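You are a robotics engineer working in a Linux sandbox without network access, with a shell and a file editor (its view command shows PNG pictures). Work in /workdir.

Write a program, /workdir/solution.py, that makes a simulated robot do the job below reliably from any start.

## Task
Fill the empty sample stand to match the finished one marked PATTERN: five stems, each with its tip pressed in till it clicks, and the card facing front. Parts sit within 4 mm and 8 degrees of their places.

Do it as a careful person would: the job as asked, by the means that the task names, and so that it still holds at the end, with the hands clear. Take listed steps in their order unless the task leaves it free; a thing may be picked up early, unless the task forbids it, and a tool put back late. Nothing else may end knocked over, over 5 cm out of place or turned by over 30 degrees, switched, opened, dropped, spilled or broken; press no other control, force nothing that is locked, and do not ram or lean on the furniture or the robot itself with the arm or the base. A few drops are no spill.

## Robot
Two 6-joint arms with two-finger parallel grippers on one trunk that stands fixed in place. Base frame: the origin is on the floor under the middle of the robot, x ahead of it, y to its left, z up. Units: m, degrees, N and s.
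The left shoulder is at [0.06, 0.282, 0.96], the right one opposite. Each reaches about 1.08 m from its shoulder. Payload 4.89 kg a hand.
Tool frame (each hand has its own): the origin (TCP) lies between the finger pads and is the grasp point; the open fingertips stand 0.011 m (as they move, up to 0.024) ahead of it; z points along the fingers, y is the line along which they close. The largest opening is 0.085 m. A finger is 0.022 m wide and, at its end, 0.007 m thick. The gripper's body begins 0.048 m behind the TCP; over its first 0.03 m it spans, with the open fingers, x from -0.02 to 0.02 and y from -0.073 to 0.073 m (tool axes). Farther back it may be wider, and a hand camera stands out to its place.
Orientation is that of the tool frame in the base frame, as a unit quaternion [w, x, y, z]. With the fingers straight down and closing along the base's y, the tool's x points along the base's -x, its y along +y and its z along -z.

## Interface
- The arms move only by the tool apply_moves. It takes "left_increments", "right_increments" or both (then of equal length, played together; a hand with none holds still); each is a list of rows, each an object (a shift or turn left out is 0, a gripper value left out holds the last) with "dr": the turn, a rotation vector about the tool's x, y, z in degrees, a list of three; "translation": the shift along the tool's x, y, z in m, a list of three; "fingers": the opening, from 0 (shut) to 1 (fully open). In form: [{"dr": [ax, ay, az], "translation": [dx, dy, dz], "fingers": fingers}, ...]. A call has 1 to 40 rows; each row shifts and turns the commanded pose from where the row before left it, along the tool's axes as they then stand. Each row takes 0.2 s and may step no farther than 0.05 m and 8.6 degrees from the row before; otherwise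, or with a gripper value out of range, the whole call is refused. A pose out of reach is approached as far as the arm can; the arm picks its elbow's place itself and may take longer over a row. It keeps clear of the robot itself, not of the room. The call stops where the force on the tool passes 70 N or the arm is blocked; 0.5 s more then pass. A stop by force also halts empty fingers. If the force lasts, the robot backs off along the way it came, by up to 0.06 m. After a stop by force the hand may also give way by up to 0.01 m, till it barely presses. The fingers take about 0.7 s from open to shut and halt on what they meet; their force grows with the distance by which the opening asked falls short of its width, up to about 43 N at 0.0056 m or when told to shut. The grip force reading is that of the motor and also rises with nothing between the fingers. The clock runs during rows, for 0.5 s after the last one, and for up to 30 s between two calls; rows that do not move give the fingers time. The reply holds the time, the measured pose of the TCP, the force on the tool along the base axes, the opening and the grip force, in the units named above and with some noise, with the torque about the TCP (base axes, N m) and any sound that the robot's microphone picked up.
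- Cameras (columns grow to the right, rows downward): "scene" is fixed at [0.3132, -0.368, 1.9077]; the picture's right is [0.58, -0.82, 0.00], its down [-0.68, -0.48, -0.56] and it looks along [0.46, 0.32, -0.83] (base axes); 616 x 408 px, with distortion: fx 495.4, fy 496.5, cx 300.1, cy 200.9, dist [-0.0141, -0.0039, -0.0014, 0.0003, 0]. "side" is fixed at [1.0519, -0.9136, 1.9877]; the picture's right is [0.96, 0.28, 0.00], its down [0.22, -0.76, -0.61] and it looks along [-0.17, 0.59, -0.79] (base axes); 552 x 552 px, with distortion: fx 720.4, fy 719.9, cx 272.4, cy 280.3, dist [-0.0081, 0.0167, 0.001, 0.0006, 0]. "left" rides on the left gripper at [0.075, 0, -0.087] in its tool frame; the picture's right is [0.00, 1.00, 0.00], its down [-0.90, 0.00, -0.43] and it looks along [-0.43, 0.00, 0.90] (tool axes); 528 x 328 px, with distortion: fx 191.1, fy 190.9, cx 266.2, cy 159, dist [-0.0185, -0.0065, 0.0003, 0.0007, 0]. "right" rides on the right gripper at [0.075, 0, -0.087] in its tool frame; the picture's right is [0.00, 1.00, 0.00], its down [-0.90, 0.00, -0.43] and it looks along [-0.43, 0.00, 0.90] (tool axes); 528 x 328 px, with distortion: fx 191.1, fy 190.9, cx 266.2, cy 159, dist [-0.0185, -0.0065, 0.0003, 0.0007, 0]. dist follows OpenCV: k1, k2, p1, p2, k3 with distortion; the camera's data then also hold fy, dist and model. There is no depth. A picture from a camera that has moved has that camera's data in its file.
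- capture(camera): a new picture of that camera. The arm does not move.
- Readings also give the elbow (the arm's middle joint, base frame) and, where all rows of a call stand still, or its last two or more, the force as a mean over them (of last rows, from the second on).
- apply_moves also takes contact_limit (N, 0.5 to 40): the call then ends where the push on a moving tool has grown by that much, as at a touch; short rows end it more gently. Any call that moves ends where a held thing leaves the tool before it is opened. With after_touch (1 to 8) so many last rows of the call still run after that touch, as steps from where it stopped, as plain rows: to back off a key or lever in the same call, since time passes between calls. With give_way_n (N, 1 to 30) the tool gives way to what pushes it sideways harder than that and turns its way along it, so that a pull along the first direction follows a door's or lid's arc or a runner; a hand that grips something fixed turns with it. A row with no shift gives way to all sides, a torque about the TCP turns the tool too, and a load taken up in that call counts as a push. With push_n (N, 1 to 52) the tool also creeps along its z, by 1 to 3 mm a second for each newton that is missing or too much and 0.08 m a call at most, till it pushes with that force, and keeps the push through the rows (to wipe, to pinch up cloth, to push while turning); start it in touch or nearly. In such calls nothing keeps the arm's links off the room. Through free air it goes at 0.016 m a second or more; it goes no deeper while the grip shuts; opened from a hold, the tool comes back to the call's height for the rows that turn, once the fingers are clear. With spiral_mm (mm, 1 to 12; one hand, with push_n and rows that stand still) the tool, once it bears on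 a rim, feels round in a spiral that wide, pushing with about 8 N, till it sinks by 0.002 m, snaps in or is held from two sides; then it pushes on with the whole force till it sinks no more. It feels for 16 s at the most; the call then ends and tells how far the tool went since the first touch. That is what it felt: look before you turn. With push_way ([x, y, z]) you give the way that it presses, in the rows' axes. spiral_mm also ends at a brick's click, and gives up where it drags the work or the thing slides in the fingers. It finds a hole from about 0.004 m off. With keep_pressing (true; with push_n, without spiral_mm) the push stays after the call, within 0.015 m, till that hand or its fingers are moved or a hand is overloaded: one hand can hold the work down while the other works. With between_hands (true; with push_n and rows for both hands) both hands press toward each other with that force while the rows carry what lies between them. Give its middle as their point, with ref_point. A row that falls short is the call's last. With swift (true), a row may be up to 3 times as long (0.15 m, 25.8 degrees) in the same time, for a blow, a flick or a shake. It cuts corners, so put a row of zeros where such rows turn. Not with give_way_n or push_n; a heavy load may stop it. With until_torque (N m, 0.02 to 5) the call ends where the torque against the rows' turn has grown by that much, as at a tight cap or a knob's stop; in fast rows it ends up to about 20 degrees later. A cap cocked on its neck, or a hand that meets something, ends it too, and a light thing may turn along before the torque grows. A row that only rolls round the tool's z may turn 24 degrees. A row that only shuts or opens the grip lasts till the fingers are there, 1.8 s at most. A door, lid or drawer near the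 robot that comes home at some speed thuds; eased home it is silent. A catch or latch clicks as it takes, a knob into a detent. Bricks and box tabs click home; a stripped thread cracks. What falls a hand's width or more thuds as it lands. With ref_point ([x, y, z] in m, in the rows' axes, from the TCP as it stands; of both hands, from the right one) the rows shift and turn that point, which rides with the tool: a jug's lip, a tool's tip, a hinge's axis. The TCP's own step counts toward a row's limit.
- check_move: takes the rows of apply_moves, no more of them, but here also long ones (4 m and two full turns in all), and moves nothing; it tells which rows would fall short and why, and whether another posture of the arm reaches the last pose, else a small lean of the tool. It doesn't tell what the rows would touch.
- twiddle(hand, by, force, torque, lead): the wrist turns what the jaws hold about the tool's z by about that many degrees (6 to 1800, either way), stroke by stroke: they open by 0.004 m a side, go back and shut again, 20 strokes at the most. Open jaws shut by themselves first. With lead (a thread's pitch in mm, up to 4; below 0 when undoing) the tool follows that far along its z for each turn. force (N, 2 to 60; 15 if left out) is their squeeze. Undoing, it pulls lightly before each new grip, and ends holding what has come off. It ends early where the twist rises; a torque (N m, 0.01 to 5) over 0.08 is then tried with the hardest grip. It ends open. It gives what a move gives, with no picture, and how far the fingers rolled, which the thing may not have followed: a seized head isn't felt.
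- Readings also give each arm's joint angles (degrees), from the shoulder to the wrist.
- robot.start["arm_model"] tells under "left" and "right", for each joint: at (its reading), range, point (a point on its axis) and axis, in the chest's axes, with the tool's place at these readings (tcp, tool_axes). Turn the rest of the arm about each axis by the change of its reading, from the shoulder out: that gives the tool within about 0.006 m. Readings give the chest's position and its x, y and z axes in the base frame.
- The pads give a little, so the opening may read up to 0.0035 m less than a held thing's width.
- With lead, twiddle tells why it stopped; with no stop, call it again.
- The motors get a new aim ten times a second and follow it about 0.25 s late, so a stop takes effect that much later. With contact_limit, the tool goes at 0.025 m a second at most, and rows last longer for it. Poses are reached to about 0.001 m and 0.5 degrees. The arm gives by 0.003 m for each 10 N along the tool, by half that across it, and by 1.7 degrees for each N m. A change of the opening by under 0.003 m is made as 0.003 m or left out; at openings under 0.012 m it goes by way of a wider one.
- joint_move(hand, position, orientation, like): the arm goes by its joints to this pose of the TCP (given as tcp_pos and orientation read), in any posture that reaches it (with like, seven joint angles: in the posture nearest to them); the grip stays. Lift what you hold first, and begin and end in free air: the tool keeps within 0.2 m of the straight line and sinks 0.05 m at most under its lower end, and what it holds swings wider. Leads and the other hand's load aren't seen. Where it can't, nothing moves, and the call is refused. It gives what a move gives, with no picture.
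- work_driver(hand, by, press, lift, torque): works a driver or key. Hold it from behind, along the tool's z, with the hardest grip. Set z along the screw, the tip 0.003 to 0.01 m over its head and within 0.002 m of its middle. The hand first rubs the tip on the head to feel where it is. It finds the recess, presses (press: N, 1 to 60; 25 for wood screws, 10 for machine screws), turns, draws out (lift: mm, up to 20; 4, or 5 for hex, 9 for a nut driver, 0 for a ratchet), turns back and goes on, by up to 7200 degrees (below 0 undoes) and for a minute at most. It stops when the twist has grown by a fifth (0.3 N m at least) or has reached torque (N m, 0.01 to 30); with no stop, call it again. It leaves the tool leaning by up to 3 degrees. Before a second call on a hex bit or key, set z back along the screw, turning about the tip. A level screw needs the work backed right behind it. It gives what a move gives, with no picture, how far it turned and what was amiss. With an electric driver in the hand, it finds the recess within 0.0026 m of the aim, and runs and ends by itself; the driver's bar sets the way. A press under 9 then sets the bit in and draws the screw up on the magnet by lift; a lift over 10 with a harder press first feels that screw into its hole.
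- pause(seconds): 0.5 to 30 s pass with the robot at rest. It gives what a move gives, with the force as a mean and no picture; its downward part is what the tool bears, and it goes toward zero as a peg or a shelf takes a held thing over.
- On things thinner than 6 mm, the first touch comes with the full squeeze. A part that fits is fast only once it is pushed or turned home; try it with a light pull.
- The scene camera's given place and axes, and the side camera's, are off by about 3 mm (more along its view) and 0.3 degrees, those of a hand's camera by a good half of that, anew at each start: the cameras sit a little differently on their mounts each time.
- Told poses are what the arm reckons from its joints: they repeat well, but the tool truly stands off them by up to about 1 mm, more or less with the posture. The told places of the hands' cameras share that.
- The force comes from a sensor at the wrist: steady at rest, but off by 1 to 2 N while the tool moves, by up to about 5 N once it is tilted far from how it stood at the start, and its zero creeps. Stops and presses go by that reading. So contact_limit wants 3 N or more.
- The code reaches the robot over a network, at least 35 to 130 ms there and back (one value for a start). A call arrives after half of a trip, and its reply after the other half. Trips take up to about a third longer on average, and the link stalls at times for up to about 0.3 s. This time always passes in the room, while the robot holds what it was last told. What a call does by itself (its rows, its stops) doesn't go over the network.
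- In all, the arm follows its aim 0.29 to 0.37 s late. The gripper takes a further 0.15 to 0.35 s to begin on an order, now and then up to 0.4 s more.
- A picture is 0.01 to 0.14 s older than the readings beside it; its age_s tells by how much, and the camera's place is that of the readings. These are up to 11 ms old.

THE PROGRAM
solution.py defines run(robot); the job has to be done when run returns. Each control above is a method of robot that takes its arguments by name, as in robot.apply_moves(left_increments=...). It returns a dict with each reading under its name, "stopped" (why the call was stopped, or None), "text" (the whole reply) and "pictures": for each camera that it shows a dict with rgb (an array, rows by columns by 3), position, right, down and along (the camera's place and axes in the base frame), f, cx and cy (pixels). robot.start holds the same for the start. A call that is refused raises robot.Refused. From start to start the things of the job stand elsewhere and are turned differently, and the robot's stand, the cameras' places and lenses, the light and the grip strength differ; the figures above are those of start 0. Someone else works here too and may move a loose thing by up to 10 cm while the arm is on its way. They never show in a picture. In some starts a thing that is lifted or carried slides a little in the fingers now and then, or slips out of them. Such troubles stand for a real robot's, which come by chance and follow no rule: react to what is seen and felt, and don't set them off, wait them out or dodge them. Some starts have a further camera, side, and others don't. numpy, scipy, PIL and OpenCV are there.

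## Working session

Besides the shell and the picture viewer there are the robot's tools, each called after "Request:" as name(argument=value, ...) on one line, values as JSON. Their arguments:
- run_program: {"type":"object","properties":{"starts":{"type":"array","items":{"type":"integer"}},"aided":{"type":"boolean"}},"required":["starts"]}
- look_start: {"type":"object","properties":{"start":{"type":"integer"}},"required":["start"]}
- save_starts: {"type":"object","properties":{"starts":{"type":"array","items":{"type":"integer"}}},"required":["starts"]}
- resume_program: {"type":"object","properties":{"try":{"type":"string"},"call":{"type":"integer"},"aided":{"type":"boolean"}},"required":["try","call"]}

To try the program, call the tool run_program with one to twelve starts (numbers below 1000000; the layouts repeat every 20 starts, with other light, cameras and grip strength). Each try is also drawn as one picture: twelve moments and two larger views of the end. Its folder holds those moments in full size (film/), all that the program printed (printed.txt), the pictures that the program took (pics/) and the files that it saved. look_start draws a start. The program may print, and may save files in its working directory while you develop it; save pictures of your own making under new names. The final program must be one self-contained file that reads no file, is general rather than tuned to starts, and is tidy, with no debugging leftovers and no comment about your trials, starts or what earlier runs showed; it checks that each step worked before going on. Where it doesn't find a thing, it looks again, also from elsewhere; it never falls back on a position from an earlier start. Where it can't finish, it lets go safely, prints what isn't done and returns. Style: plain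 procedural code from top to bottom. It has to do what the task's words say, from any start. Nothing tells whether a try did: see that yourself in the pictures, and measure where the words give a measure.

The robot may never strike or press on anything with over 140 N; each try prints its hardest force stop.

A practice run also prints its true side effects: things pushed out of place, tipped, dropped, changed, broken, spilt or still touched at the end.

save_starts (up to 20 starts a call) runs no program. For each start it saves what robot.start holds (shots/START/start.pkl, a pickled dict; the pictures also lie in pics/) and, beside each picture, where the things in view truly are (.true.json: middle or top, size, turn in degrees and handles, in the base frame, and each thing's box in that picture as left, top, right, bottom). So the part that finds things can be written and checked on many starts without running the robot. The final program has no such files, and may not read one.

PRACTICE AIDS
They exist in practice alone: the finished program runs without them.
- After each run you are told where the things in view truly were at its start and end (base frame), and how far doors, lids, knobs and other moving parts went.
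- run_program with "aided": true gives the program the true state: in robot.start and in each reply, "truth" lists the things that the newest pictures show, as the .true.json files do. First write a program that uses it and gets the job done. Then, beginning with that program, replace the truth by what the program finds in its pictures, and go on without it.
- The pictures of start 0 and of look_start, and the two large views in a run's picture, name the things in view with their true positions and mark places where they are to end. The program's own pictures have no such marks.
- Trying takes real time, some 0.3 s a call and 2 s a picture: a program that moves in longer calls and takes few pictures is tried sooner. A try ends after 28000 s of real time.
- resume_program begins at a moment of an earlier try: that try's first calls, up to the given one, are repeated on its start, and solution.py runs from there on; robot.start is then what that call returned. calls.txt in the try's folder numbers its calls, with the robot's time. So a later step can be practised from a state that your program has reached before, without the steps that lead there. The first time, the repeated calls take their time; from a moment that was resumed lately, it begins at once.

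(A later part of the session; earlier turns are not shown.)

```bash
cd /workdir; cat src/p3*.py
```

```text
# ---------------------------------------------------------------- the things on the bench
# Colours are relative to the bench's top; sizes are in mm.

BLACK, YELLOW, MAROON, ROSE = (0.22, 0.22, 0.22), (1.0, 0.82, 0.25), (0.6, 0.28, 0.38), (0.85, 0.7, 0.75)
CREAM, GREY, WHITE = (1.09, 1.08, 0.98), (0.79, 0.8, 0.81), (0.85, 0.83, 0.77)
PINK, BLUE, GOLD, GREEN = (0.8, 0.47, 0.53), (0.22, 0.37, 0.58), (0.68, 0.52, 0.2), (0.26, 0.48, 0.3)
RED, BROWN, BRASS = (0.62, 0.16, 0.15), (0.4, 0.26, 0.18), (0.53, 0.43, 0.19)
STEEL, FLOCK, SOOT = (0.5, 0.51, 0.51), (0.72, 0.72, 0.69), (0.11, 0.11, 0.11)


def rod(grip, lie, *pieces):
    """A round part made of pieces (colour, (height, radius), ...), measured from its foot.

    grip is the height at which it is held, lie the angle of its axis when it lies on its side."""
    rings = np.array([(h / 1000, np.interp(h, *np.transpose(profile)) / 1000, *colour)
                      for colour, *profile in pieces
                      for h in np.arange(profile[0][0] + 0.75, profile[-1][0], 1.5)])
    heights, radii = rings[:, 0], rings[:, 1]
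    return SimpleNamespace(bodies=[lathe(*profile) for _, *profile in pieces], heights=heights, radii=radii,
                           colours=rings[:, 2:], length=pieces[-1][-1][0] / 1000, grip=grip / 1000, lie=lie,
                           rest=max(radii * np.sin(np.radians(lie)) - heights * np.cos(np.radians(lie))))


SHANK = (WHITE, (0, 1.0), (0.8, 1.5), (6, 1.5))
STEMS = {name + " stem": rod(44, 92, (colour, (0, 9), (19, 9)), (colour, (19, 3.2), (54, 3.2)))
         for name, colour in dict(pink=PINK, white=WHITE, blue=BLUE, gold=GOLD, green=GREEN).items()}
TIPS = {
    "lip brush": rod(16, 87, SHANK, (BRASS, (6, 3.5), (19, 3.7)),
                     (BROWN, (19, 3.7), (23, 4.5), (27, 4.2), (31, 2.8), (36, 0.4))),
    "mascara brush": rod(18, 94, SHANK, (SOOT, (6, 3), (11, 3)), (SOOT, (11, 4.5), (36, 3))),
    "silicone tip": rod(14, 104, SHANK, (RED, (6, 3), (9, 5.2), (12, 6), (17, 5.7), (24, 3.4), (31, 0.5))),
    "flocked tip": rod(20, 91, SHANK, (FLOCK, (6, 3), (18, 4.8), (22, 4.8), (27, 3.8), (31, 2), (32, 0.8))),
    "steel ball tip": rod(20, 77, SHANK, (STEEL, (6, 3), (14, 3)),
                          (STEEL, *[(20 - 6 * np.cos(a), 6 * np.sin(a)) for a in np.linspace(0.1, 3.1, 12)])),
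}
RODS = {**STEMS, **TIPS}

SOCKETS = block([-14], np.arange(2, -3, -1) * 42, [8])
STEM_HOLES = block([0], np.arange(2, -3, -1) * 46, [7])
TIP_HOLES = block([-35], np.arange(2, -3, -1) * 42, [8])
TIP_SEAT = 0.048 * UP
STAND_SLOT, BOARD_SLOT = np.array([0.022, 0, 0.019]), np.array([0.04, 0, 0.014])

CARD = block((-1, -0.9), (-95, 95), (0, 88))
SHAPES = {"card": [CARD], **{name: part.bodies for name, part in RODS.items()}}
LABEL = block((-72, -36), (-60, 60), [0])
MAT = (0.93, 0.93, 0.93)
STAND_BOXES = [((-35, 35), (-110, 110), 19.5), ((14, 30), (-101.5, 101.5), 31)]
BOXES = {"pattern": STAND_BOXES, "stand": STAND_BOXES, "stem board": [((-25, 25), (-115, 115), 12)],
         "tip board": [((-55, 55), (-110, 110), 14), ((32, 48), (-101.5, 101.5), 30)]}


def rim(x, y, z):
    """Points round the front and the ends of a rectangle."""
    return np.vstack([block([-x], span(y, 4), [z]), block(span(x, 4), (-y, y), [z])])


# Each look is a list of (colours, tint tolerance, weight, points of one height).
VIVID = [PINK, BLUE, GOLD, GREEN]
LOOKS = {
    "pattern": [([BLACK], 0.12, 1, block(span(28, 4), span(104, 4), [19])),
                ([YELLOW], 0.12, 2, block(span(8, 4) - 53, span(32, 4), [0])),
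                ([BLACK], 0.12, -1, rim(45, 122, 10))],
    "stand": [([BLACK], 0.12, 1, block(span(32, 4), span(108, 4), [12])),
              ([BLACK], 0.12, -1, rim(46, 122, 0))],
    "tip board": [([MAROON], 0.03, 1, block(span(4, 4) + 40, span(92, 4), [93])),
                  ([MAROON], 0.03, -1, block(span(4, 4) + 40, (-110, -106, -102, 102, 106, 110), [93])),
                  ([ROSE], 0.015, 0.5, block([40], span(92, 4), [50])),
                  ([GREY], 0.02, 0.5, block(span(40, 4) - 10, span(104, 4), [14]))],
    "stem board": [([CREAM], 0.015, 1, block((-21, -17, 17, 21), span(112, 4), [12])),
                   ([CREAM], 0.015, -1, rim(36, 126, 6)),
                   (VIVID, 0.05, 1, block(span(4, 4), np.add.outer(span(92, 46), span(4, 4)).ravel(), [22])),
                   (VIVID, 0.05, -1, block((-18, 0, 18), span(92, 46)[1:] - 23, [22]))],
}


# ---------------------------------------------------------------- finding the stands and boards

def best_spot(pics, look, taken, near, reach):
    """The spot whose colours best match a look, near a point and off the spots already taken."""
    xs, ys = near[0] + span(min(reach, 0.3) + 0.15, 0.004), near[1] + span(reach + 0.15, 0.004)
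    maps = []
    for colours, tint, _, points in look:
        cells = grid(xs, ys, [BENCH + points[0, 2]]).reshape(len(xs), len(ys), 3)
        total, seen = 0.0, 1e-3
        for pic in pics:
            pixels = project(pic, cells)
            weight = (sample(pic.mask, pixels) > 0.99) * nearness(pic, cells)
            image = sample(blur(pic.image, 0.7), pixels)
            total = total + weight * np.max([likeness(image, c, tint=tint) for c in colours], 0)
            seen = seen + weight
        maps.append(np.float32(total / seen))
    centres = grid(xs, ys, [0])
    free = (abs(centres[:, :2] - near[:2]) < [min(reach, 0.3), reach]).all(1)
    for spot in taken:
        free &= distance(centres, [prism(spot, (-55, 55), (-150, 150), 0)]) > 0
    best = (-np.inf, None)
    for yaw in span(45, 3):
        score = 0
        for (_, _, weight, points), likely in zip(look, maps):
            kernel = np.zeros((81, 81), np.float32)
            cells = np.round(points @ turn(UP, yaw).T / 0.004).astype(int) + 40
            np.add.at(kernel, (cells[:, 0], cells[:, 1]), weight / len(points))
            score = score + cv2.filter2D(likely, -1, kernel, borderType=cv2.BORDER_CONSTANT).ravel() * free
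        best = max(best, (score.max(), (*centres[score.argmax(), :2], yaw)))
    return np.array(best[1]), best[0]


def card_pose(name, spot):
    """The pose of a card that stands in the slot of that stand or board."""
    pose = on_bench(spot)
    return carry(pose, BOARD_SLOT if name == "tip board" else STAND_SLOT), pose[1]


def bodies_of(cell, name, spot):
    """The boxes that a stand or board is made of, and its card if it has one."""
    cards = [carry(card_pose(name, spot), CARD)] if name in ("pattern", cell.card_in) else []
    return [carry(on_bench(spot), block(x, y, (0, top))) for x, y, top in BOXES[name]] + cards


def fit_spot(cell, pics, name, guess, reach=0.008):
    """Fit a stand or board to the edges near a guess.  Returns its spot and the fit's support."""
    shifts = grid(span(reach, 0.001), span(reach, 0.001), [0])
    yaws = span(4, 1)
    scores = [edge_scores(pics, bodies_of(cell, name, guess + [0, 0, yaw]), shifts) for yaw in yaws]
    i, j = np.unravel_index(np.argmax(scores), np.shape(scores))
    return fit(pics, lambda spot, _: bodies_of(cell, name, spot), guess + shifts[j] + [0, 0, yaws[i]],
               (0.002, 0.002, 1.5), reaches=(2, 1.5, 1.5))


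# ---------------------------------------------------------------- finding stems and tips

def rod_bodies(name, foot, axis):
    return [carry((foot, turn(swing(UP, axis))), body) for body in RODS[name].bodies]


def place(foot, axis=UP, score=1.0, nest=None):
    """Where a stem or tip is; nest is the number of the hole in which it stands, if any."""
    return SimpleNamespace(foot=foot, axis=axis, score=score, nest=nest)


def middle_of(name, found):
    return found.foot + found.axis * RODS[name].length / 2


def lean_of(found):
    return np.degrees(np.arccos(np.clip(found.axis[2], -1, 1)))


def direction(headings, leans):
    headings, leans = np.radians(np.broadcast_arrays(headings, leans))
    return np.stack([np.cos(headings) * np.sin(leans), np.sin(headings) * np.sin(leans), np.cos(leans)], -1)


def match(pics, name, feet, axes, above=0.0):
    """How well a stem or tip shows at each of the places: its own colours, standing out all round.

    Only what is more than "above" from its foot counts."""
    part, axes = RODS[name], np.broadcast_to(axes, feet.shape)[:, None]
    heights, radii = np.r_[part.heights, -0.003, part.length + 0.003], np.r_[part.radii, 0.003, 0.003]
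    centres = feet[:, None] + heights[:, None] * axes
    total, weights = np.zeros((2, len(feet), len(part.radii)))
    for pic in pics:
        if not sample(pic.mask, project(pic, centres[::5, ::4])).any():
            continue
        sideways = np.cross(axes, centres - pic.eye)
        far, wide = np.linalg.norm(centres - pic.eye, axis=-1), np.linalg.norm(sideways, axis=-1) + 1e-9
        middle = project(pic, centres)
        across = project(pic, centres + sideways * (radii / wide)[..., None]) - middle
        beyond = across * (1 + 1.8 / (np.linalg.norm(across, axis=-1, keepdims=True) + 1e-9))
        inside = sample(pic.image, np.array([middle + 0.45 * across, middle - 0.45 * across]))
        outside = sample(pic.image, np.array([middle + beyond, middle - beyond]))
        ridge = np.sqrt(np.maximum(((outside - inside).prod(0)).sum(-1), 0))[:, :-2]
        body, ends = inside.mean(0)[:, :-2], inside.mean(0)[:, -2:]
        lit = 1 + 0.35 * np.maximum(np.cross(axes, sideways)[:, :-2, 2:] / wide[:, :-2, None], 0)
        shown = likeness(body, lit * part.colours, tint=0.07) * np.tanh(ridge / 0.15)
        apart = np.linalg.norm(ends - np.average(body, 1, part.radii)[:, None], axis=-1).mean(1)
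        shown *= 0.5 + 0.5 * np.minimum(apart / (ridge.mean(1) + 0.02), 1)[:, None]
        seen = sample(pic.mask, np.array([middle + beyond, middle, middle - beyond])).min(0) > 0.99
        weight = (seen * (wide / far) ** 2 * (0.25 / far) ** 3)[:, :-2]
        total, weights = total + shown * weight, weights + weight
    shares = np.sqrt(part.radii) * (part.heights > above)
    covered = np.minimum(weights / 0.15, 1) * shares
    return (covered * total / (weights + 1e-9)).sum(1) / np.maximum(covered.sum(1), 0.75 * shares.sum())


def cover_scores(view, name, pose, shifts):
    """For each shift of a stem or tip, the square mm of change that it covers, less those of no change."""
    part, axis = RODS[name], pose[1][:, 2]
    across = np.multiply.outer(np.outer((-0.6, 0, 0.6), part.radii), unit(np.cross(axis, pose[0] - view.eye)))
    pixels = project(view, pose[0] + part.heights[:, None] * axis + across + shifts[:, None, None])
    changed = np.tanh((np.linalg.norm(sample(view.image, pixels), axis=-1) / 0.1) ** 2)
    return (sample(view.mask, pixels) * (2 * changed - 1) * np.minimum(part.radii, 0.003) * 1000).sum((1, 2))


def standing_score(pics, name, foot, above=0.0):
    steps = span(0.003, 0.0015)
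    return match(pics, name, foot + grid(steps, steps, [0]), UP, above).max()


def assign(pics, names, feet):
    """Give each of the parts its own one of the places where they may stand: {name: (index, score)}."""
    table = np.array([[standing_score(pics, name, foot) for foot in feet] for name in names])
    return {list(names)[i]: (j, table[i, j]) for i, j in zip(*linear_sum_assignment(-table))}


def holes(cell, name, points):
    return carry(on_bench(cell.spots[name]), points)


def nests(cell, name):
    """Where such a part can stand: in the five holes of its board, then at the five places of the stand."""
    board = holes(cell, "stem board", STEM_HOLES) if name in STEMS else holes(cell, "tip board", TIP_HOLES)
    return np.vstack([board, holes(cell, "stand", SOCKETS) + TIP_SEAT * (name in TIPS)])


def in_nest(cell, pics, name, nest):
    foot = nests(cell, name)[nest]
    return place(foot, UP, standing_score(pics, name, foot, 0.022 * (name in STEMS and nest > 4)), nest)


def ground(cell, points):
    """Height of the bench, board or stand under each point."""
    levels = np.full(len(points), BENCH)
    for name, spot in cell.spots.items():
        inside = distance(points * [1, 1, 0], [prism(spot, *BOXES[name][0])]) < 0
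        levels[inside] = BENCH + BOXES[name][0][2] / 1000
    return levels


def level_under(cell, point):
    return ground(cell, point[None])[0]


def ground_grid(cell, xs, ys):
    points = grid(xs, ys, [0])
    return points + np.outer(ground(cell, points), UP)


def lying(name, points, headings):
    """Feet and axes of a part that lies flat with its middle over these points of the ground."""
    part, axes = RODS[name], direction(headings, RODS[name].lie)
    return points + part.rest * UP - axes * [1, 1, 0] * part.length / 2, axes


def probe(image, spots):
    """Look up pixels that are given as complex numbers."""
    return sample(image, np.ascontiguousarray(spots, np.complex64).view(np.float32).reshape(*spots.shape, 2))


def edge_across(view, spots, normals):
    """How clearly an edge with these normals shows at the spots, and whether the spots are in sight."""
    grain, doubled = probe(view.grain, spots), normals * normals
    return grain[..., 0] * doubled.real + grain[..., 1] * doubled.imag, grain[..., 2]


def glance(views, name, feet, axes):
    """A quick score for many places of a part: edges along its sides and at its ends, its colours between.

    The steel ball shows best by its glint."""
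    part, total, weights, shiny = RODS[name], 0.0, 0.0, name == "steel ball tip"
    rings = np.linspace(1, len(part.heights) - 2, 9).round().astype(int)
    colours, which = np.unique(part.colours[rings], axis=0, return_inverse=True)
    heights = np.float32(np.r_[part.heights[rings], 0, part.length, part.grip])
    radii, end_radii = np.float32(part.radii[rings]), np.float32([-part.radii[0], part.radii[-1]])
    for view in views:
        foot, axis = np.float32([feet - view.eye, np.broadcast_to(axes, feet.shape)] @ view.axes.T)
        x, y, depth = (foot[:, k, None] + heights * axis[:, k, None] for k in range(3))
        scale = view.raw["f"] / depth
        centres = (x + 1j * y) * scale + (99.5 + 99.5j)
        way = centres[:, 8:9] - centres[:, :1] + 1e-6
        way /= abs(way)
        (left, seen_left), (right, seen_right) = (
            edge_across(view, centres[:, :9] + side * way * radii * scale[:, :9], 1j * way) for side in (1j, -1j))
        ends = np.prod(edge_across(view, centres[:, 9:11] + way * abs(axis[:, 2:]) * scale[:, 9:11] * end_radii, way), 0)
        alike = np.float32(np.dstack([likeness(view.image, 1.2 * colour, 0.45, 0.08) for colour in colours]))
        colour = probe(alike, centres[:, :9]).reshape(len(feet), 9, -1)[:, np.arange(9), which.ravel()]
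        seen, sides = seen_left * seen_right, (left + right + 2 * np.minimum(left, right)) / 4
        score = (seen * (sides + 0.3) * colour).mean(1) + 0.15 * ends.sum(1) * colour.mean(1)
        total += 0.8 * score + 0.5 * probe(view.glints, centres[:, 11]) * seen[:, 6] if shiny else score
        weights += seen.mean(1)
    return total / np.maximum(weights, 0.7 * len(views))


def best_few(views, name, feet, axes, count, careful=False):
    scores = glance(views, name, feet, axes) + (match(views, name, feet, axes) if careful else 0)
    order = np.argsort(-scores)[:count]
    return feet[order], np.broadcast_to(axes, feet.shape)[order]


def both_ways(views, name, feet, axes):
    """The best of these places, and the best of those that point the other way."""
    feet, axes = best_few(views, name, *best_few(views, name, feet, axes, 300), 300, True)
    ahead = axes @ axes[0] > 0
    back = (feet + RODS[name].length * axes, -axes) if ahead.all() else (feet[~ahead], axes[~ahead])
    return [(some[:20], ways[:20]) for some, ways in ((feet[ahead], axes[ahead]), back)]


def lying_places(cell, views, name, point):
    """Many likely places for a part that lies flat near a point, the best in the first view first."""
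    steps, headings = span(0.012 + 0.4 * RODS[name].length, 0.002), np.arange(0, 360, 6)
    points = ground_grid(cell, point[0] + steps, point[1] + steps)
    feet, axes = lying(name, np.repeat(points, len(headings), 0), np.tile(headings, len(points)))
    return best_few(views[:1], name, feet, axes, 3000)


def leaning_places(views, name, feet, axes):
    """Two places for a leaning part that looks in the first view as it would in the given places.

    A sweep along the line of sight is followed by a random search that closes in."""
    half, random, places = RODS[name].length / 2, np.random.default_rng(0), []
    nearer, leans = grid(np.arange(-0.012, 0.03, 0.003), span(55, 11) + 90).T
    middles = (feet + half * axes)[:, None] + nearer[:, None] * unit(views[0].eye - feet[0])
    axes = direction(bearing(axes.T)[:, None], leans)
    for feet, axes in both_ways(views, name, (middles - half * axes).reshape(-1, 3), axes.reshape(-1, 3)):
        for spread in (1, 0.7, 0.5, 0.35):
            parents = np.arange(400) % len(feet)
            noise = spread * random.normal(size=(2, 400, 3)) * (np.arange(400) >= len(feet))[:, None]
            middles, axes = (feet + half * axes)[parents] + 0.002 * noise[0], axes[parents] + 0.12 * noise[1]
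            axes /= np.linalg.norm(axes, axis=1, keepdims=True)
            feet, axes = best_few(views, name, middles - half * axes, axes, 20)
        places.append(place(feet[0], axes[0]))
    return places


def hunt(cell, views, name, point):
    """Rough places for a part near a point: those where it is at rest on the ground, and those where it leans."""
    feet, axes = lying_places(cell, views, name, point)
    resting = [place(some[0], ways[0]) for some, ways in both_ways(views, name, feet, axes)]
    steps = span(0.025, 0.001)
    resting.append(place(best_few(views, name, ground_grid(cell, point[0] + steps, point[1] + steps), UP, 1)[0][0]))
    resting += [place(foot) for foot in nests(cell, name) if np.hypot(*(foot - point)[:2]) < 0.02]
    return resting, leaning_places(views, name, feet[:300:2], axes[:300:2])


def settle(views, name, found, free=False):
    """Fit a part closely to the edges of the close-ups; unless it is free, its height and lean are kept."""
    def placed(numbers):
        axis = direction(*numbers[3:])
        return numbers[:3] - axis * RODS[name].length / 2, axis

    middle, facing = middle_of(name, found), bearing(found.axis)
    along, across, turns = (0.007, 0.001, span(4, 4)) if len(views) > 1 else (0.009, 0.006, span(12, 4))
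    if lean_of(found) == 0:
        along, across, turns = 0.003, 0.003, [0]
    shifts = grid(span(along, 0.001), span(across, 0.001), [0])
    shifts = shifts @ [found.axis if free else heading(facing), heading(facing + 90), UP]
    trials = [np.r_[middle, facing + angle, lean_of(found)] for angle in turns]
    scores = [agreement(views, rod_bodies(name, foot, axis), shifts) + match(views, name, foot + shifts, axis) / 2
              for foot, axis in map(placed, trials)]
    i, j = np.unravel_index(np.argmax(scores), np.shape(scores))
    numbers, _ = fit(views, lambda n, _: rod_bodies(name, *placed(n)), trials[i] + np.r_[shifts[j], 0, 0],
                     (0.001, 0.001, 0.002 if free else 1e-6, 3, 5 if free else 0.01), (2, 1.5, 1.5), 0.05)
    foot, axis = placed(numbers)
    looks = glance(views, name, foot[None], axis) + match(views, name, foot[None], axis)
    return place(foot, axis, (agreement(views, rod_bodies(name, foot, axis), np.zeros((1, 3))) + looks / 2)[0])


def at_rest(cell, name, found):
    """The place, set exactly upright, into a hole or flat on the ground if it is nearly so."""
    middle = middle_of(name, found)
    if lean_of(found) < 8:
        foot = middle - UP * RODS[name].length / 2
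        gaps = np.linalg.norm((nests(cell, name) - foot) * [1, 1, 0.4], axis=1)
        if gaps.min() < 0.006:
            return place(nests(cell, name)[gaps.argmin()], UP, found.score, gaps.argmin())
        return place(foot, UP, found.score)
    flat = place(*lying(name, np.r_[middle[:2], level_under(cell, middle)], bearing(found.axis)), found.score)
    nearly = abs(lean_of(found) - RODS[name].lie) < 12 and abs(middle_of(name, flat) - middle)[2] < 0.003
    return flat if nearly else found


def identify(cell, views, name, point):
    """The best fit of a part near a point.  It can lean only where there is something to lean on."""
    resting, leaning = hunt(cell, views, name, point)
    fits = [settle(views, name, found) for found in resting]
    for found in (settle(views, name, found, True) for found in leaning):
        spine = np.linspace(found.foot, found.foot + RODS[name].length * found.axis, 8)
        found.score -= 0.12 if distance(spine, standing_things(cell)).min() < 0.012 else 0.35
        fits.append(found)
    return at_rest(cell, name, max(fits, key=lambda found: found.score))


def screened(pics, bodies, margin=2):
    """The pictures with whatever these bodies cover left out."""
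    return [SimpleNamespace(**{**vars(pic), "mask": pic.mask * open_view(pic, bodies, margin)}) for pic in pics]


def known_parts(cell):
    """Bodies that cover the parts already found, those of the pattern, and the cards."""
    feet = holes(cell, "pattern", SOCKETS)
    shown = [(name, feet[index] + TIP_SEAT * (name in TIPS), UP) for name, index in cell.sockets.items()]
    shown += [(name, found.foot, found.axis) for name, found in cell.parts.items()]
    cards = [body for name, spot in cell.spots.items() for body in bodies_of(cell, name, spot)[2:]]
    return [body for part in shown for body in rod_bodies(*part)] + cards


def bare_bench(cell, pic, area):
    """Mask of the pixels that show an area of the bench itself."""
    covers = [body for name, spot in cell.spots.items() for body in bodies_of(cell, name, spot)]
    covers += known_parts(cell) + [holes(cell, "pattern", LABEL)]
    tiles = [grid(area[:2], (y, y + 0.051), [BENCH]) for y in np.arange(*area[2:], 0.05)]
    return pic.mask * open_view(pic, covers) * cv2.erode(1 - open_view(pic, tiles, 0), np.ones((3, 3)))


def measure_area(cell, pics):
    """Find the strip of bare bench between the front edge and the fixtures at the back."""
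    front, back, right, left = cell.area
    wider = front - 0.06, back + 0.06, right, left
    xs, ys = np.arange(*wider[:2], 0.002), np.arange(right + 0.15, left - 0.1, 0.004)
    cells = grid(xs, ys, [BENCH]).reshape(len(xs), len(ys), 3)
    total, weights = 0.0, 1e-3
    for pic in pics:
        pixels = project(pic, cells)
        weight = (sample(bare_bench(cell, pic, wider), pixels) > 0.99) * nearness(pic, cells)
        total = total + weight * likeness(sample(pic.image, pixels), MAT, 0.2, 0.05)
        weights = weights + weight
    bare = xs[total.sum(1) / weights.sum(1) > 0.65]
    cell.area = (bare[0] - 0.035, bare[-1], right, left) if len(bare) > 100 else (front - 0.035, back, right, left)


def scenery(cell, pic):
    """The picture as a record of what belongs to the room: all but the bare bench of the work area."""
    return SimpleNamespace(**{**vars(pic), "mask": 1 - bare_bench(cell, pic, cell.area)})


def specks(cell, pics, records, count):
    """The points of the ground where something small stands out most that is not in the records.

    Each record is an earlier picture from the place of the one that it goes with."""
    front, back, right, left = cell.area
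    xs, ys = np.arange(front, back + 0.08, 0.0015), np.arange(right - 0.08, left + 0.08, 0.0015)
    points = ground_grid(cell, xs, ys).reshape(len(xs), len(ys), 3)
    cells, near, total, weights = points + 0.005 * UP, np.ones((3, 3)), 0.0, 0.3
    for pic, record in zip(pics, records):
        pixels, old_pixels = project(pic, cells), project(record, cells)
        plain = cv2.medianBlur(np.uint8(np.clip(pic.image * 160, 0, 255)), 21) / np.float32(160)
        now, then = sample(blur(pic.image, 0.8), pixels), sample(blur(record.image, 0.8), old_pixels)
        then *= np.median((pic.image + 0.05) / (record.image + 0.05), axis=(0, 1))
        change = np.linalg.norm(now - np.clip(now, cv2.erode(then, near), cv2.dilate(then, near)), axis=-1)
        odd = np.minimum(np.linalg.norm(now - sample(plain, pixels), axis=-1),
                         change + (sample(record.mask, old_pixels) < 0.5))
        weight = (sample(pic.mask, pixels) > 0.99) * nearness(pic, cells)
        total, weights = total + weight * np.sqrt(odd), weights + weight
    strength = blur(np.float32(total / weights), 2.5)
    peaks = np.flatnonzero(strength == cv2.dilate(strength, np.ones((17, 17))))
    peaks = peaks[np.argsort(-strength.ravel()[peaks])[:count]]
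    return list(zip(strength.ravel()[peaks], points.reshape(-1, 3)[peaks]))


def suspects(cell, pics, records, names):
    """Points where these parts may be, each with a score, the likeliest first."""
    pics, scored = screened(pics, known_parts(cell)), []
    for strength, point in specks(cell, pics, records, 14):
        near = sorted(pics, key=lambda pic: -nearness(pic, point) * sample(pic.mask, project(pic, point)))
        views = [close_up(pic, point) for pic in near[:3]]
        places = {name: best_few(views, name, *lying_places(cell, views, name, point), 100) for name in names}
        looks = max((glance(views, name, *places[name]) + match(views, name, *places[name])).max() for name in names)
        scored.append((strength + looks / 2, point))
    for name, nest in itertools.product(names, range(10)):
        found = in_nest(cell, pics, name, nest)
        scored.append((2 * found.score, found.foot + 0.011 * UP))
    return sorted(scored, key=lambda entry: -entry[0])


def card_shows(pics, pose):
    """How well the dark band along the top of the card's front shows, if the card stands in this pose."""
    points = carry(pose, block([-1], span(88, 4), (76, 79, 82)))
    total, weights = 0.0, 1e-3
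    for pic in pics:
        pixels, square = project(pic, points), (points - pic.eye) @ pose[1][:, 0]
        weight = (sample(pic.mask, pixels) > 0.99) * nearness(pic, points) * np.maximum(square, 0) ** 2
        total, weights = total + weight * likeness(sample(pic.image, pixels), MAROON, tint=0.03), weights + weight
    return float(np.mean(total / weights))
```

```bash
cd /workdir; cat src/p4*.py; cat src/dev.py; cat mk.sh ed1.py
```

```text
# ---------------------------------------------------------------- planning

HOVER_OPENING = 0.05
WATCH_OPENING = 0.02
RAISED = 0.045


def bounding(spot, body):
    """The prism round a body, square to a spot."""
    points = local(on_bench(spot), body) * 1000
    low, high = points.min(0), points.max(0)
    return prism(spot, (low[0], high[0]), (low[1], high[1]), high[2])


def standing_things(cell, skip=()):
    """Prisms round the stands, the boards, the cards and the parts."""
    prisms = [prism(cell.spots["pattern"], (-23, -5), (-93, 93), 98)]
    for name, spot in cell.spots.items():
        count = 3 if name == "pattern" or "card" not in skip else 2
        prisms += [bounding(spot, body) for body in bodies_of(cell, name, spot)[:count]]
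    for name, found in cell.parts.items():
        if name not in skip:
            prisms += [bounding((*found.foot[:2], bearing(found.axis)), body)
                       for body in rod_bodies(name, found.foot, found.axis)]
    return prisms


def obstacles(cell, skip=(), level=BENCH):
    """Whatever stands higher than a level, with fences for the fixtures round the work area.

    The rear fence makes room for a skipped part that lies beyond it."""
    front, back, right, left = cell.area
    back = max([back] + [middle_of(name, cell.parts[name])[0] + 0.025 for name in skip if name in cell.parts])
    fences = [prism((back, 0, 0), (0, 500), (-900, 900), 50), prism((back, 0, 0), (35, 500), (-900, 900), 110),
              prism((front, left, 0), (0, 500), (60, 500), 50), prism((front, right, 0), (0, 500), (-500, -60), 50)]
    return [box for box in fences + standing_things(cell, skip) if box[-1] > level + 0.002]


def hands_for(point):
    return sorted(SIDE, key=lambda hand: -SIDE[hand] * (point[1] - 0.03))


def arm_points(hand, pose, width):
    """Points on the gripper and round the wrist."""
    ball = 0.06 * grid(*[(-1, 0, 1)] * 3) / np.sqrt(2)
    return np.vstack([carry(pose, hand_points(width)), *(centre + ball for centre in posture(hand, pose)[1])])


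def viewpoint(cell, hand, target, options, skip=(), other_arm=None):
    """The hand's pose for the first of the options that gives a free view of a target.

    An option is the line of sight and the way of the fingers, each (azimuth, tilt), and the distance.
    While parts are lost, the hand keeps above anything that they may be."""
    prisms, screens = obstacles(cell, skip), standing_things(cell, skip)
    prisms.append(prism((0, 0, 0), (0, 2000), (-2000, 2000), 0 if other_arm else 62))
    if not other_arm:
        prisms.append(prism(cell.spots["stand"], (-23, -5), (-93, 93), 92))
    for line, fingers, reach in options:
        sight, axes, away = tool(*line)[:, 2], tool(*fingers), np.arange(0.008, reach, 0.004)
        pose = target - reach * sight - axes @ cell.mounts[hand][0], axes
        if not posture(hand, pose):
            continue
        if (distance(target - np.outer(away, sight), screens) < np.minimum(away / 5, 0.006)).any():
            continue
        if clearance(hand, pose, hand_points(WATCH_OPENING), prisms) < 0.015:
            continue
        if other_arm and other_arm.query(arm_points(hand, pose, WATCH_OPENING), 1, 0, 2, 0.03)[0].min() < 0.02:
            continue
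        return pose
    return None


def close_views(lines, reaches=(0.17, 0.2, 0.24)):
    """Options for viewpoint along these lines of sight, such that the fingers don't hide the target."""
    ways = [(azimuth, tilt) for azimuth in (0, 45, -45, 90, -90) for tilt in (0, 20, -20, 35, -35, 50)]
    for reach, line, fingers in itertools.product(reaches, lines, ways):
        x, y, z = tool(*line)[:, 2] @ tool(*fingers)
        if -0.45 * z < x < 0.1 * z and abs(y) < 0.7 * z:
            yield line, fingers, reach


def lies(found):
    return found.axis[2] < 0.8


def floor_for(cell, name):
    """The height down to which the fingers may go round a part: the ground, or a little under one that leans."""
    found = cell.parts[name]
    centre = found.foot + RODS[name].grip * found.axis
    return max(level_under(cell, centre), centre[2] - 0.009 if lies(found) else BENCH)


def standing_grips(cell, name, hand):
    """Slanting grips, as deep as the room over the ground allows."""
    found, part = cell.parts[name], RODS[name]
    centre, lean = found.foot + part.grip * found.axis, turn(swing(UP, found.axis))
    room = centre[2] - floor_for(cell, name) - 0.0015
    for tilt in (40, 45, 34, 50, 25) if name in TIPS else (38, 45, 30, 52, 20, 10):
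        sin, cos = np.sin(np.radians(tilt)), np.cos(np.radians(tilt))
        deep = np.clip((room - 0.011 * sin) / cos, 0.004, 0.007)
        between_pads = [max(0.011 - (room - deep * cos) / sin, -0.002), 0, 0.024 - deep]
        for azimuth in -SIDE[hand] * np.array([0, 15, -15, 30, -30, 45, -45, 60, -60, 80, -80]):
            axes = lean @ tool(azimuth, tilt)
            pose = centre - axes @ between_pads, axes
            yield pose, compose(inverse(pose), (found.foot, lean @ turn(UP, azimuth))), 0.024


def lying_grip(cell, name, height, tilt, skew, flip=1, slide=0.0, least=0.0):
    """A grip at a height along a part, with the corners of the pads right under it.

    A part that is taken a little askew turns square as the fingers shut; one taken by its ends does not."""
    found, part = cell.parts[name], RODS[name]
    azimuth, endwise = bearing(found.axis) + 90 - 90 * flip, abs(skew) > 50
    axes = tool(azimuth + skew, flip * tilt)
    x, y, _ = (np.outer(part.heights - height, found.axis * [1, 1, 0]) @ tool(azimuth + skew, 0)).T
    thick = 2 * (abs(y) + part.radii * np.cos(np.radians(skew)))[abs(x) < 0.016].max()
    corner = [0.011 * np.sign(flip * tilt) + slide, 0, finger_end(thick if endwise else 0)]
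    floor = np.r_[(found.foot + height * found.axis)[:2], floor_for(cell, name) + 0.001]
    shut = axes if endwise else tool(azimuth, flip * tilt)
    attitude = turn(UP, azimuth) @ turn([0, 1, 0], flip * lean_of(found))
    grip = compose(inverse((floor - shut @ corner, shut)), (found.foot, attitude))
    return (floor - axes @ corner, axes), grip, round(max(thick + 0.008, least), 3)


def card_grips(cell, hand):
    card = card_pose(cell.card_in, cell.spots[cell.card_in])
    for tilt, along in ((0, 0), (15, 0), (25, 0.02), (35, 0.02), (35, 0.05), (45, 0.05), (50, 0.075), (60, 0.08)):
        for flip in (1, -1):
            axes = tool(cell.spots[cell.card_in][2] - flip * SIDE[hand] * 90, flip * tilt)
            pose = carry(card, [0, SIDE[hand] * along, 0.078]) - axes @ [0, 0, 0.012], axes
            yield pose, compose(inverse(pose), card), 0.02


def goal_of(cell, name, turned=0):
    """The pose in which a thing is to end; stems and tips may be turned about their axes."""
    if name == "card":
        return card_pose("stand", cell.spots["stand"])
    socket = holes(cell, "stand", SOCKETS[cell.sockets[name]])
    return socket + TIP_SEAT * (name in TIPS), turn(UP, cell.spots["stand"][2] + turned)


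def stem_for(cell, tip):
    return next(name for name in STEMS if cell.sockets[name] == cell.sockets[tip])


def partners(cell, name):
    return (name, stem_for(cell, name)) if name in TIPS else (name,)


def depth_of(name):
    """How far a thing goes in."""
    return 0.006 if name in TIPS else 0.012


def plan_put(cell, name, hand, grip):
    """How the thing is turned to suit the hand, and the pose from which the other hand watches."""
    yaw, side = cell.spots["stand"][2], SIDE[hand]
    skip = partners(cell, name)
    prisms = obstacles(cell, skip)
    for turned in (0,) if name == "card" else (45, 35, 55, 25, 15, 0, -15):
        goal = goal_of(cell, name, -side * turned)
        pose = compose(goal, inverse(grip))
        if clearance(hand, pose, hand_points(0.022), prisms) < (0.002 if name == "card" else 0.004):
            continue
        other_arm = cKDTree(np.vstack([arm_points(hand, shifted(pose, rise * UP), 0.022) for rise in (0, RAISED / 2, RAISED)]))
        if name == "card":
            options = [((yaw + side * off, 50), (yaw + side * (off - 20), 45), reach)
                       for reach in (0.2, 0.23, 0.26, 0.3) for off in (10, 25, 40)]
        else:
            slopes = (70, 62) if name in TIPS else (55, 62)
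            options = [((yaw + side * (apart - turned), slope), (yaw + side * (apart - turned - aside), slope - slant), reach)
                       for reach in (0.13, 0.15, 0.18, 0.22) for slope in slopes for apart in (100, 85, 70)
                       for aside, slant in ((25, 5), (38, 5), (30, 15)) if apart - turned <= 70]
        target = goal[0] + (0.04 if name == "card" else depth_of(name)) * UP
        view = viewpoint(cell, OTHER[hand], target, options, skip, other_arm)
        if view:
            return -side * turned, view
    return None


def plan_pick(cell, name):
    """A hand, its pose, the thing's pose in it and the opening, such that the thing can go straight in."""
    found = cell.parts.get(name)
    prisms = obstacles(cell, (name,), floor_for(cell, name) if found else BENCH)
    for hand in hands_for(found.foot if found else cell.spots[cell.card_in]):
        if name == "card":
            grips = card_grips(cell, hand)
        elif lies(found):
            grips = (lying_grip(cell, name, RODS[name].grip, angle - lean_of(found), skew, least=0.022)
                     for skew in (0, 6, -6, 12, -12) for angle in (44, 40, 48, 36, 52))
        else:
            grips = standing_grips(cell, name, hand)
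        hopeless = []
        for pose, grip, width in grips:
            if any(np.allclose(grip[1], axes) for axes in hopeless) or clearance(hand, pose, hand_points(width), prisms) < 0.004:
                continue
            if plan_put(cell, name, hand, grip):
                return SimpleNamespace(hand=hand, pose=pose, grip=grip, width=width)
            hopeless.append(grip[1])
    return None


def plan_rescue(cell, name):
    """The handiest grip with which an awkwardly placed part can be moved elsewhere.

    Tight grips are risked only once the card is out of the way; after each miss the choice varies."""
    part, prisms = RODS[name], obstacles(cell, (name,), floor_for(cell, name))
    heights = [(part.grip, 0), (part.grip - 0.007, 0.3), (part.grip + 0.006, 0.4)] + [(0.01, 0.2)] * (name in STEMS)
    options = [(cost + abs(tilt) / 50 + abs(skew) / 35, height, tilt, skew, 0) for height, cost in heights
               for tilt in span(45, 15) for skew in span(30, 15)]
    options += [(1.3 + abs(90 - abs(skew)) / 40 + cost, part.length / 2, tilt, skew, slide)
                for tilt, slide, cost in ((0, 0, 0), (0, 0.007, 0.3), (0, -0.007, 0.3), (30, 0, 0.5), (-30, 0, 0.5))
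                for skew in (90, 75, -75, 62, -62)]
    best, merit, random = None, -np.inf, np.random.default_rng(len(cell.misses))
    for hand, flip, (cost, height, tilt, skew, slide) in itertools.product(SIDE, (1, -1), options):
        cost += 0.2 * hands_for(cell.parts[name].foot).index(hand) + random.uniform(0, 0.2 * len(cell.misses))
        if 2 - cost > merit:
            pose, grip, width = lying_grip(cell, name, height, tilt, skew, flip, slide)
            room = clearance(hand, pose, hand_points(width), prisms)
            if room > (-0.002 if cell.card_in == "stand" else 0.002) and 400 * min(room, 0.005) - cost > merit:
                best = SimpleNamespace(hand=hand, pose=pose, grip=grip, width=width)
                merit = 400 * min(room, 0.005) - cost
    return best


def plan_lay(cell):
    """The hand's pose that lays the held part as flat as may be on a free patch of the bench, and that patch.

    Ways of lying from which the part can go straight to its place are preferred."""
    name, hand, grip = cell.held.name, cell.held.hand, cell.held.grip
    prisms, (front, back, right, left) = obstacles(cell), cell.area
    points = grid(np.arange(front + 0.09, back - 0.08, 0.02), np.arange(right + 0.1, left - 0.1, 0.02), [BENCH])
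    room = np.minimum(distance(points, prisms), 0.06) - 0.03 * abs(points[:, 1] - cell.spots["stand"][1] + 0.12)
    shape = np.vstack([hand_points(0.012), carry(grip, np.vstack(SHAPES[name]))])
    choice = None
    for share in (1, 0.7, 0.4, 0):
        for point, azimuth in itertools.product(points[np.argsort(-room)[:16]], (45, -45, 80, -80, 135, -135, 0)):
            axis = tool(azimuth, 0) @ grip[1][:, 2]
            axes = turn(swing(axis, direction(bearing(axis), RODS[name].lie)), share) @ tool(azimuth, 0)
            middle = axes @ carry(grip, UP * RODS[name].length / 2)
            pose = point - np.r_[middle[:2], (shape @ axes[2]).min()], axes
            if clearance(hand, pose, hand_points(0.05), prisms) > 0.008:
                laid = SimpleNamespace(**{**vars(cell), "parts": {**cell.parts, name: place(*lying(name, point, bearing(axis)))}})
                if share < 1 or plan_pick(laid, name):
                    return pose, point
                choice = choice or (pose, point)
        if choice:
            return choice
    raise Setback(f"there is no room to lay the {name} down")


# ================= development wrapper
import sys,pickle,time,traceback
NOTES=[]; SKETCH=[]
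def _f(x):
    if isinstance(x,(float,np.floating)): return '%.3f'%x if abs(x)<1 else '%.1f'%x
    if isinstance(x,(list,tuple,np.ndarray)): return '['+' '.join(_f(v) for v in x)+']'
    return str(x)
def note(*a): NOTES.append('%d '%(len(REC.log)-1)+' '.join(_f(x) for x in a))
_note=note
def note(*a):
    _note(*a)
    if a[0]=='SETBACK' and sum('SETBACK' in n for n in NOTES)>=SETBACKS: raise Enough
def draw(tag,pics,model,at): pass
LIMIT=1100; SETBACKS=12; DROP=0.35; CARDDROP=0
def slim(d):
    if not isinstance(d,dict): return d
    return {**d,'text':d.get('text','')[-300:],'pictures':{c:{k:v for k,v in p.items() if k!='rgb'} for c,p in (d.get('pictures') or {}).items()}}
class Enough(BaseException): pass
class Rec:
    Refused=None
    def __init__(s,r):
        s.r=r; s.Refused=r.Refused; s.log=[]; s.truth={}; s.held=None; s.dropped=[]; s.rng=np.random.default_rng(int(r.start["pictures"]["left"]["rgb"].sum())); s.start=s.strip(r.start); s.log.append(('start',{},r.start))
    def strip(s,d):
        t=d.get('truth')
        if t:
            for x in (t.get('things') if isinstance(t,dict) else t): s.truth[x['name']]=x
        return {k:v for k,v in d.items() if k!='truth'}
    def call(s,n,k):
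        if type(s.r).__name__=='Fake' or n!='apply_moves' or not(DROP or CARDDROP): return getattr(s.r,n)(**k)
        held=sys._getframe(2).f_locals['cell'].held; key=[a for a in k if a.endswith('increments')][0]
        if held is not s.held:
            s.held=held; s.wait=-1
            if held and s.rng.random()<(CARDDROP if held.name=='card' else DROP)*0.5**s.dropped.count(held.name): s.wait=s.rng.choice([1,2,2,2,2,3,4,5])
        if held and key.startswith(held.hand) and len(k)==1 and not any('fingers' in r for r in k[key]):
            s.wait-=1
            if s.wait==-1:
                s.dropped.append(held.name); note('INJECT',held.name); m=s.rng.integers(1,len(k[key])+1)
                d=s.r.apply_moves(**{key:k[key][:m]+[{'fingers':0.3}]+[{}]*(2 if m<36 else 0)} if m<40 else {key:[{'fingers':0.3}]})
                d=s.r.apply_moves(**{key:[{'fingers':0},{}]}); return {**d,'stopped':'injected'}
        return s.r.apply_moves(**k)
    def __getattr__(s,n):
        def f(**k):
            if len(s.log)>LIMIT: raise Enough
            try: d=s.call(n,k)
            except s.Refused as e:
                s.log.append((n,k,str(e))); raise
            s.log.append((n,k,d))
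            if d.get('heard') and d['heard']!='snap': note('HEARD',d['heard'])
            return s.strip(d)
        return f
_run=run
def run(robot):
    global REC
    REC=Rec(robot); t=time.time(); c=time.process_time()
    try: _run(REC)
    except Enough: pass
    except Exception: note(traceback.format_exc()); raise
    finally:
        note('END real',time.time()-t,'cpu',time.process_time()-c,'sim',[d['time_s'] for n,k,d in REC.log if isinstance(d,dict) and 'time_s' in d][-1])
        if type(robot).__name__!='Fake': pickle.dump([(n,k,slim(d)) for n,k,d in REC.log],open('log.pkl','wb')); open('notes.txt','w').write('\n'.join(NOTES)+'\n')
cd /workdir; cat src/p1.py src/p2.py src/p3.py src/p4.py src/p5.py src/dev.py > solution.py; python3 -c "import ast;ast.parse(open(\"solution.py\").read())"; wc -l solution.py
import re
def sub(f,a,b,new):
    s=open(f).read(); i=s.index(a); j=s.index(b,i) if b else len(s); open(f,'w').write(s[:i]+new+s[j:])
def rep(f,a,b):
    s=open(f).read(); assert s.count(a)==1,(f,a,s.count(a)); open(f,'w').write(s.replace(a,b))
```

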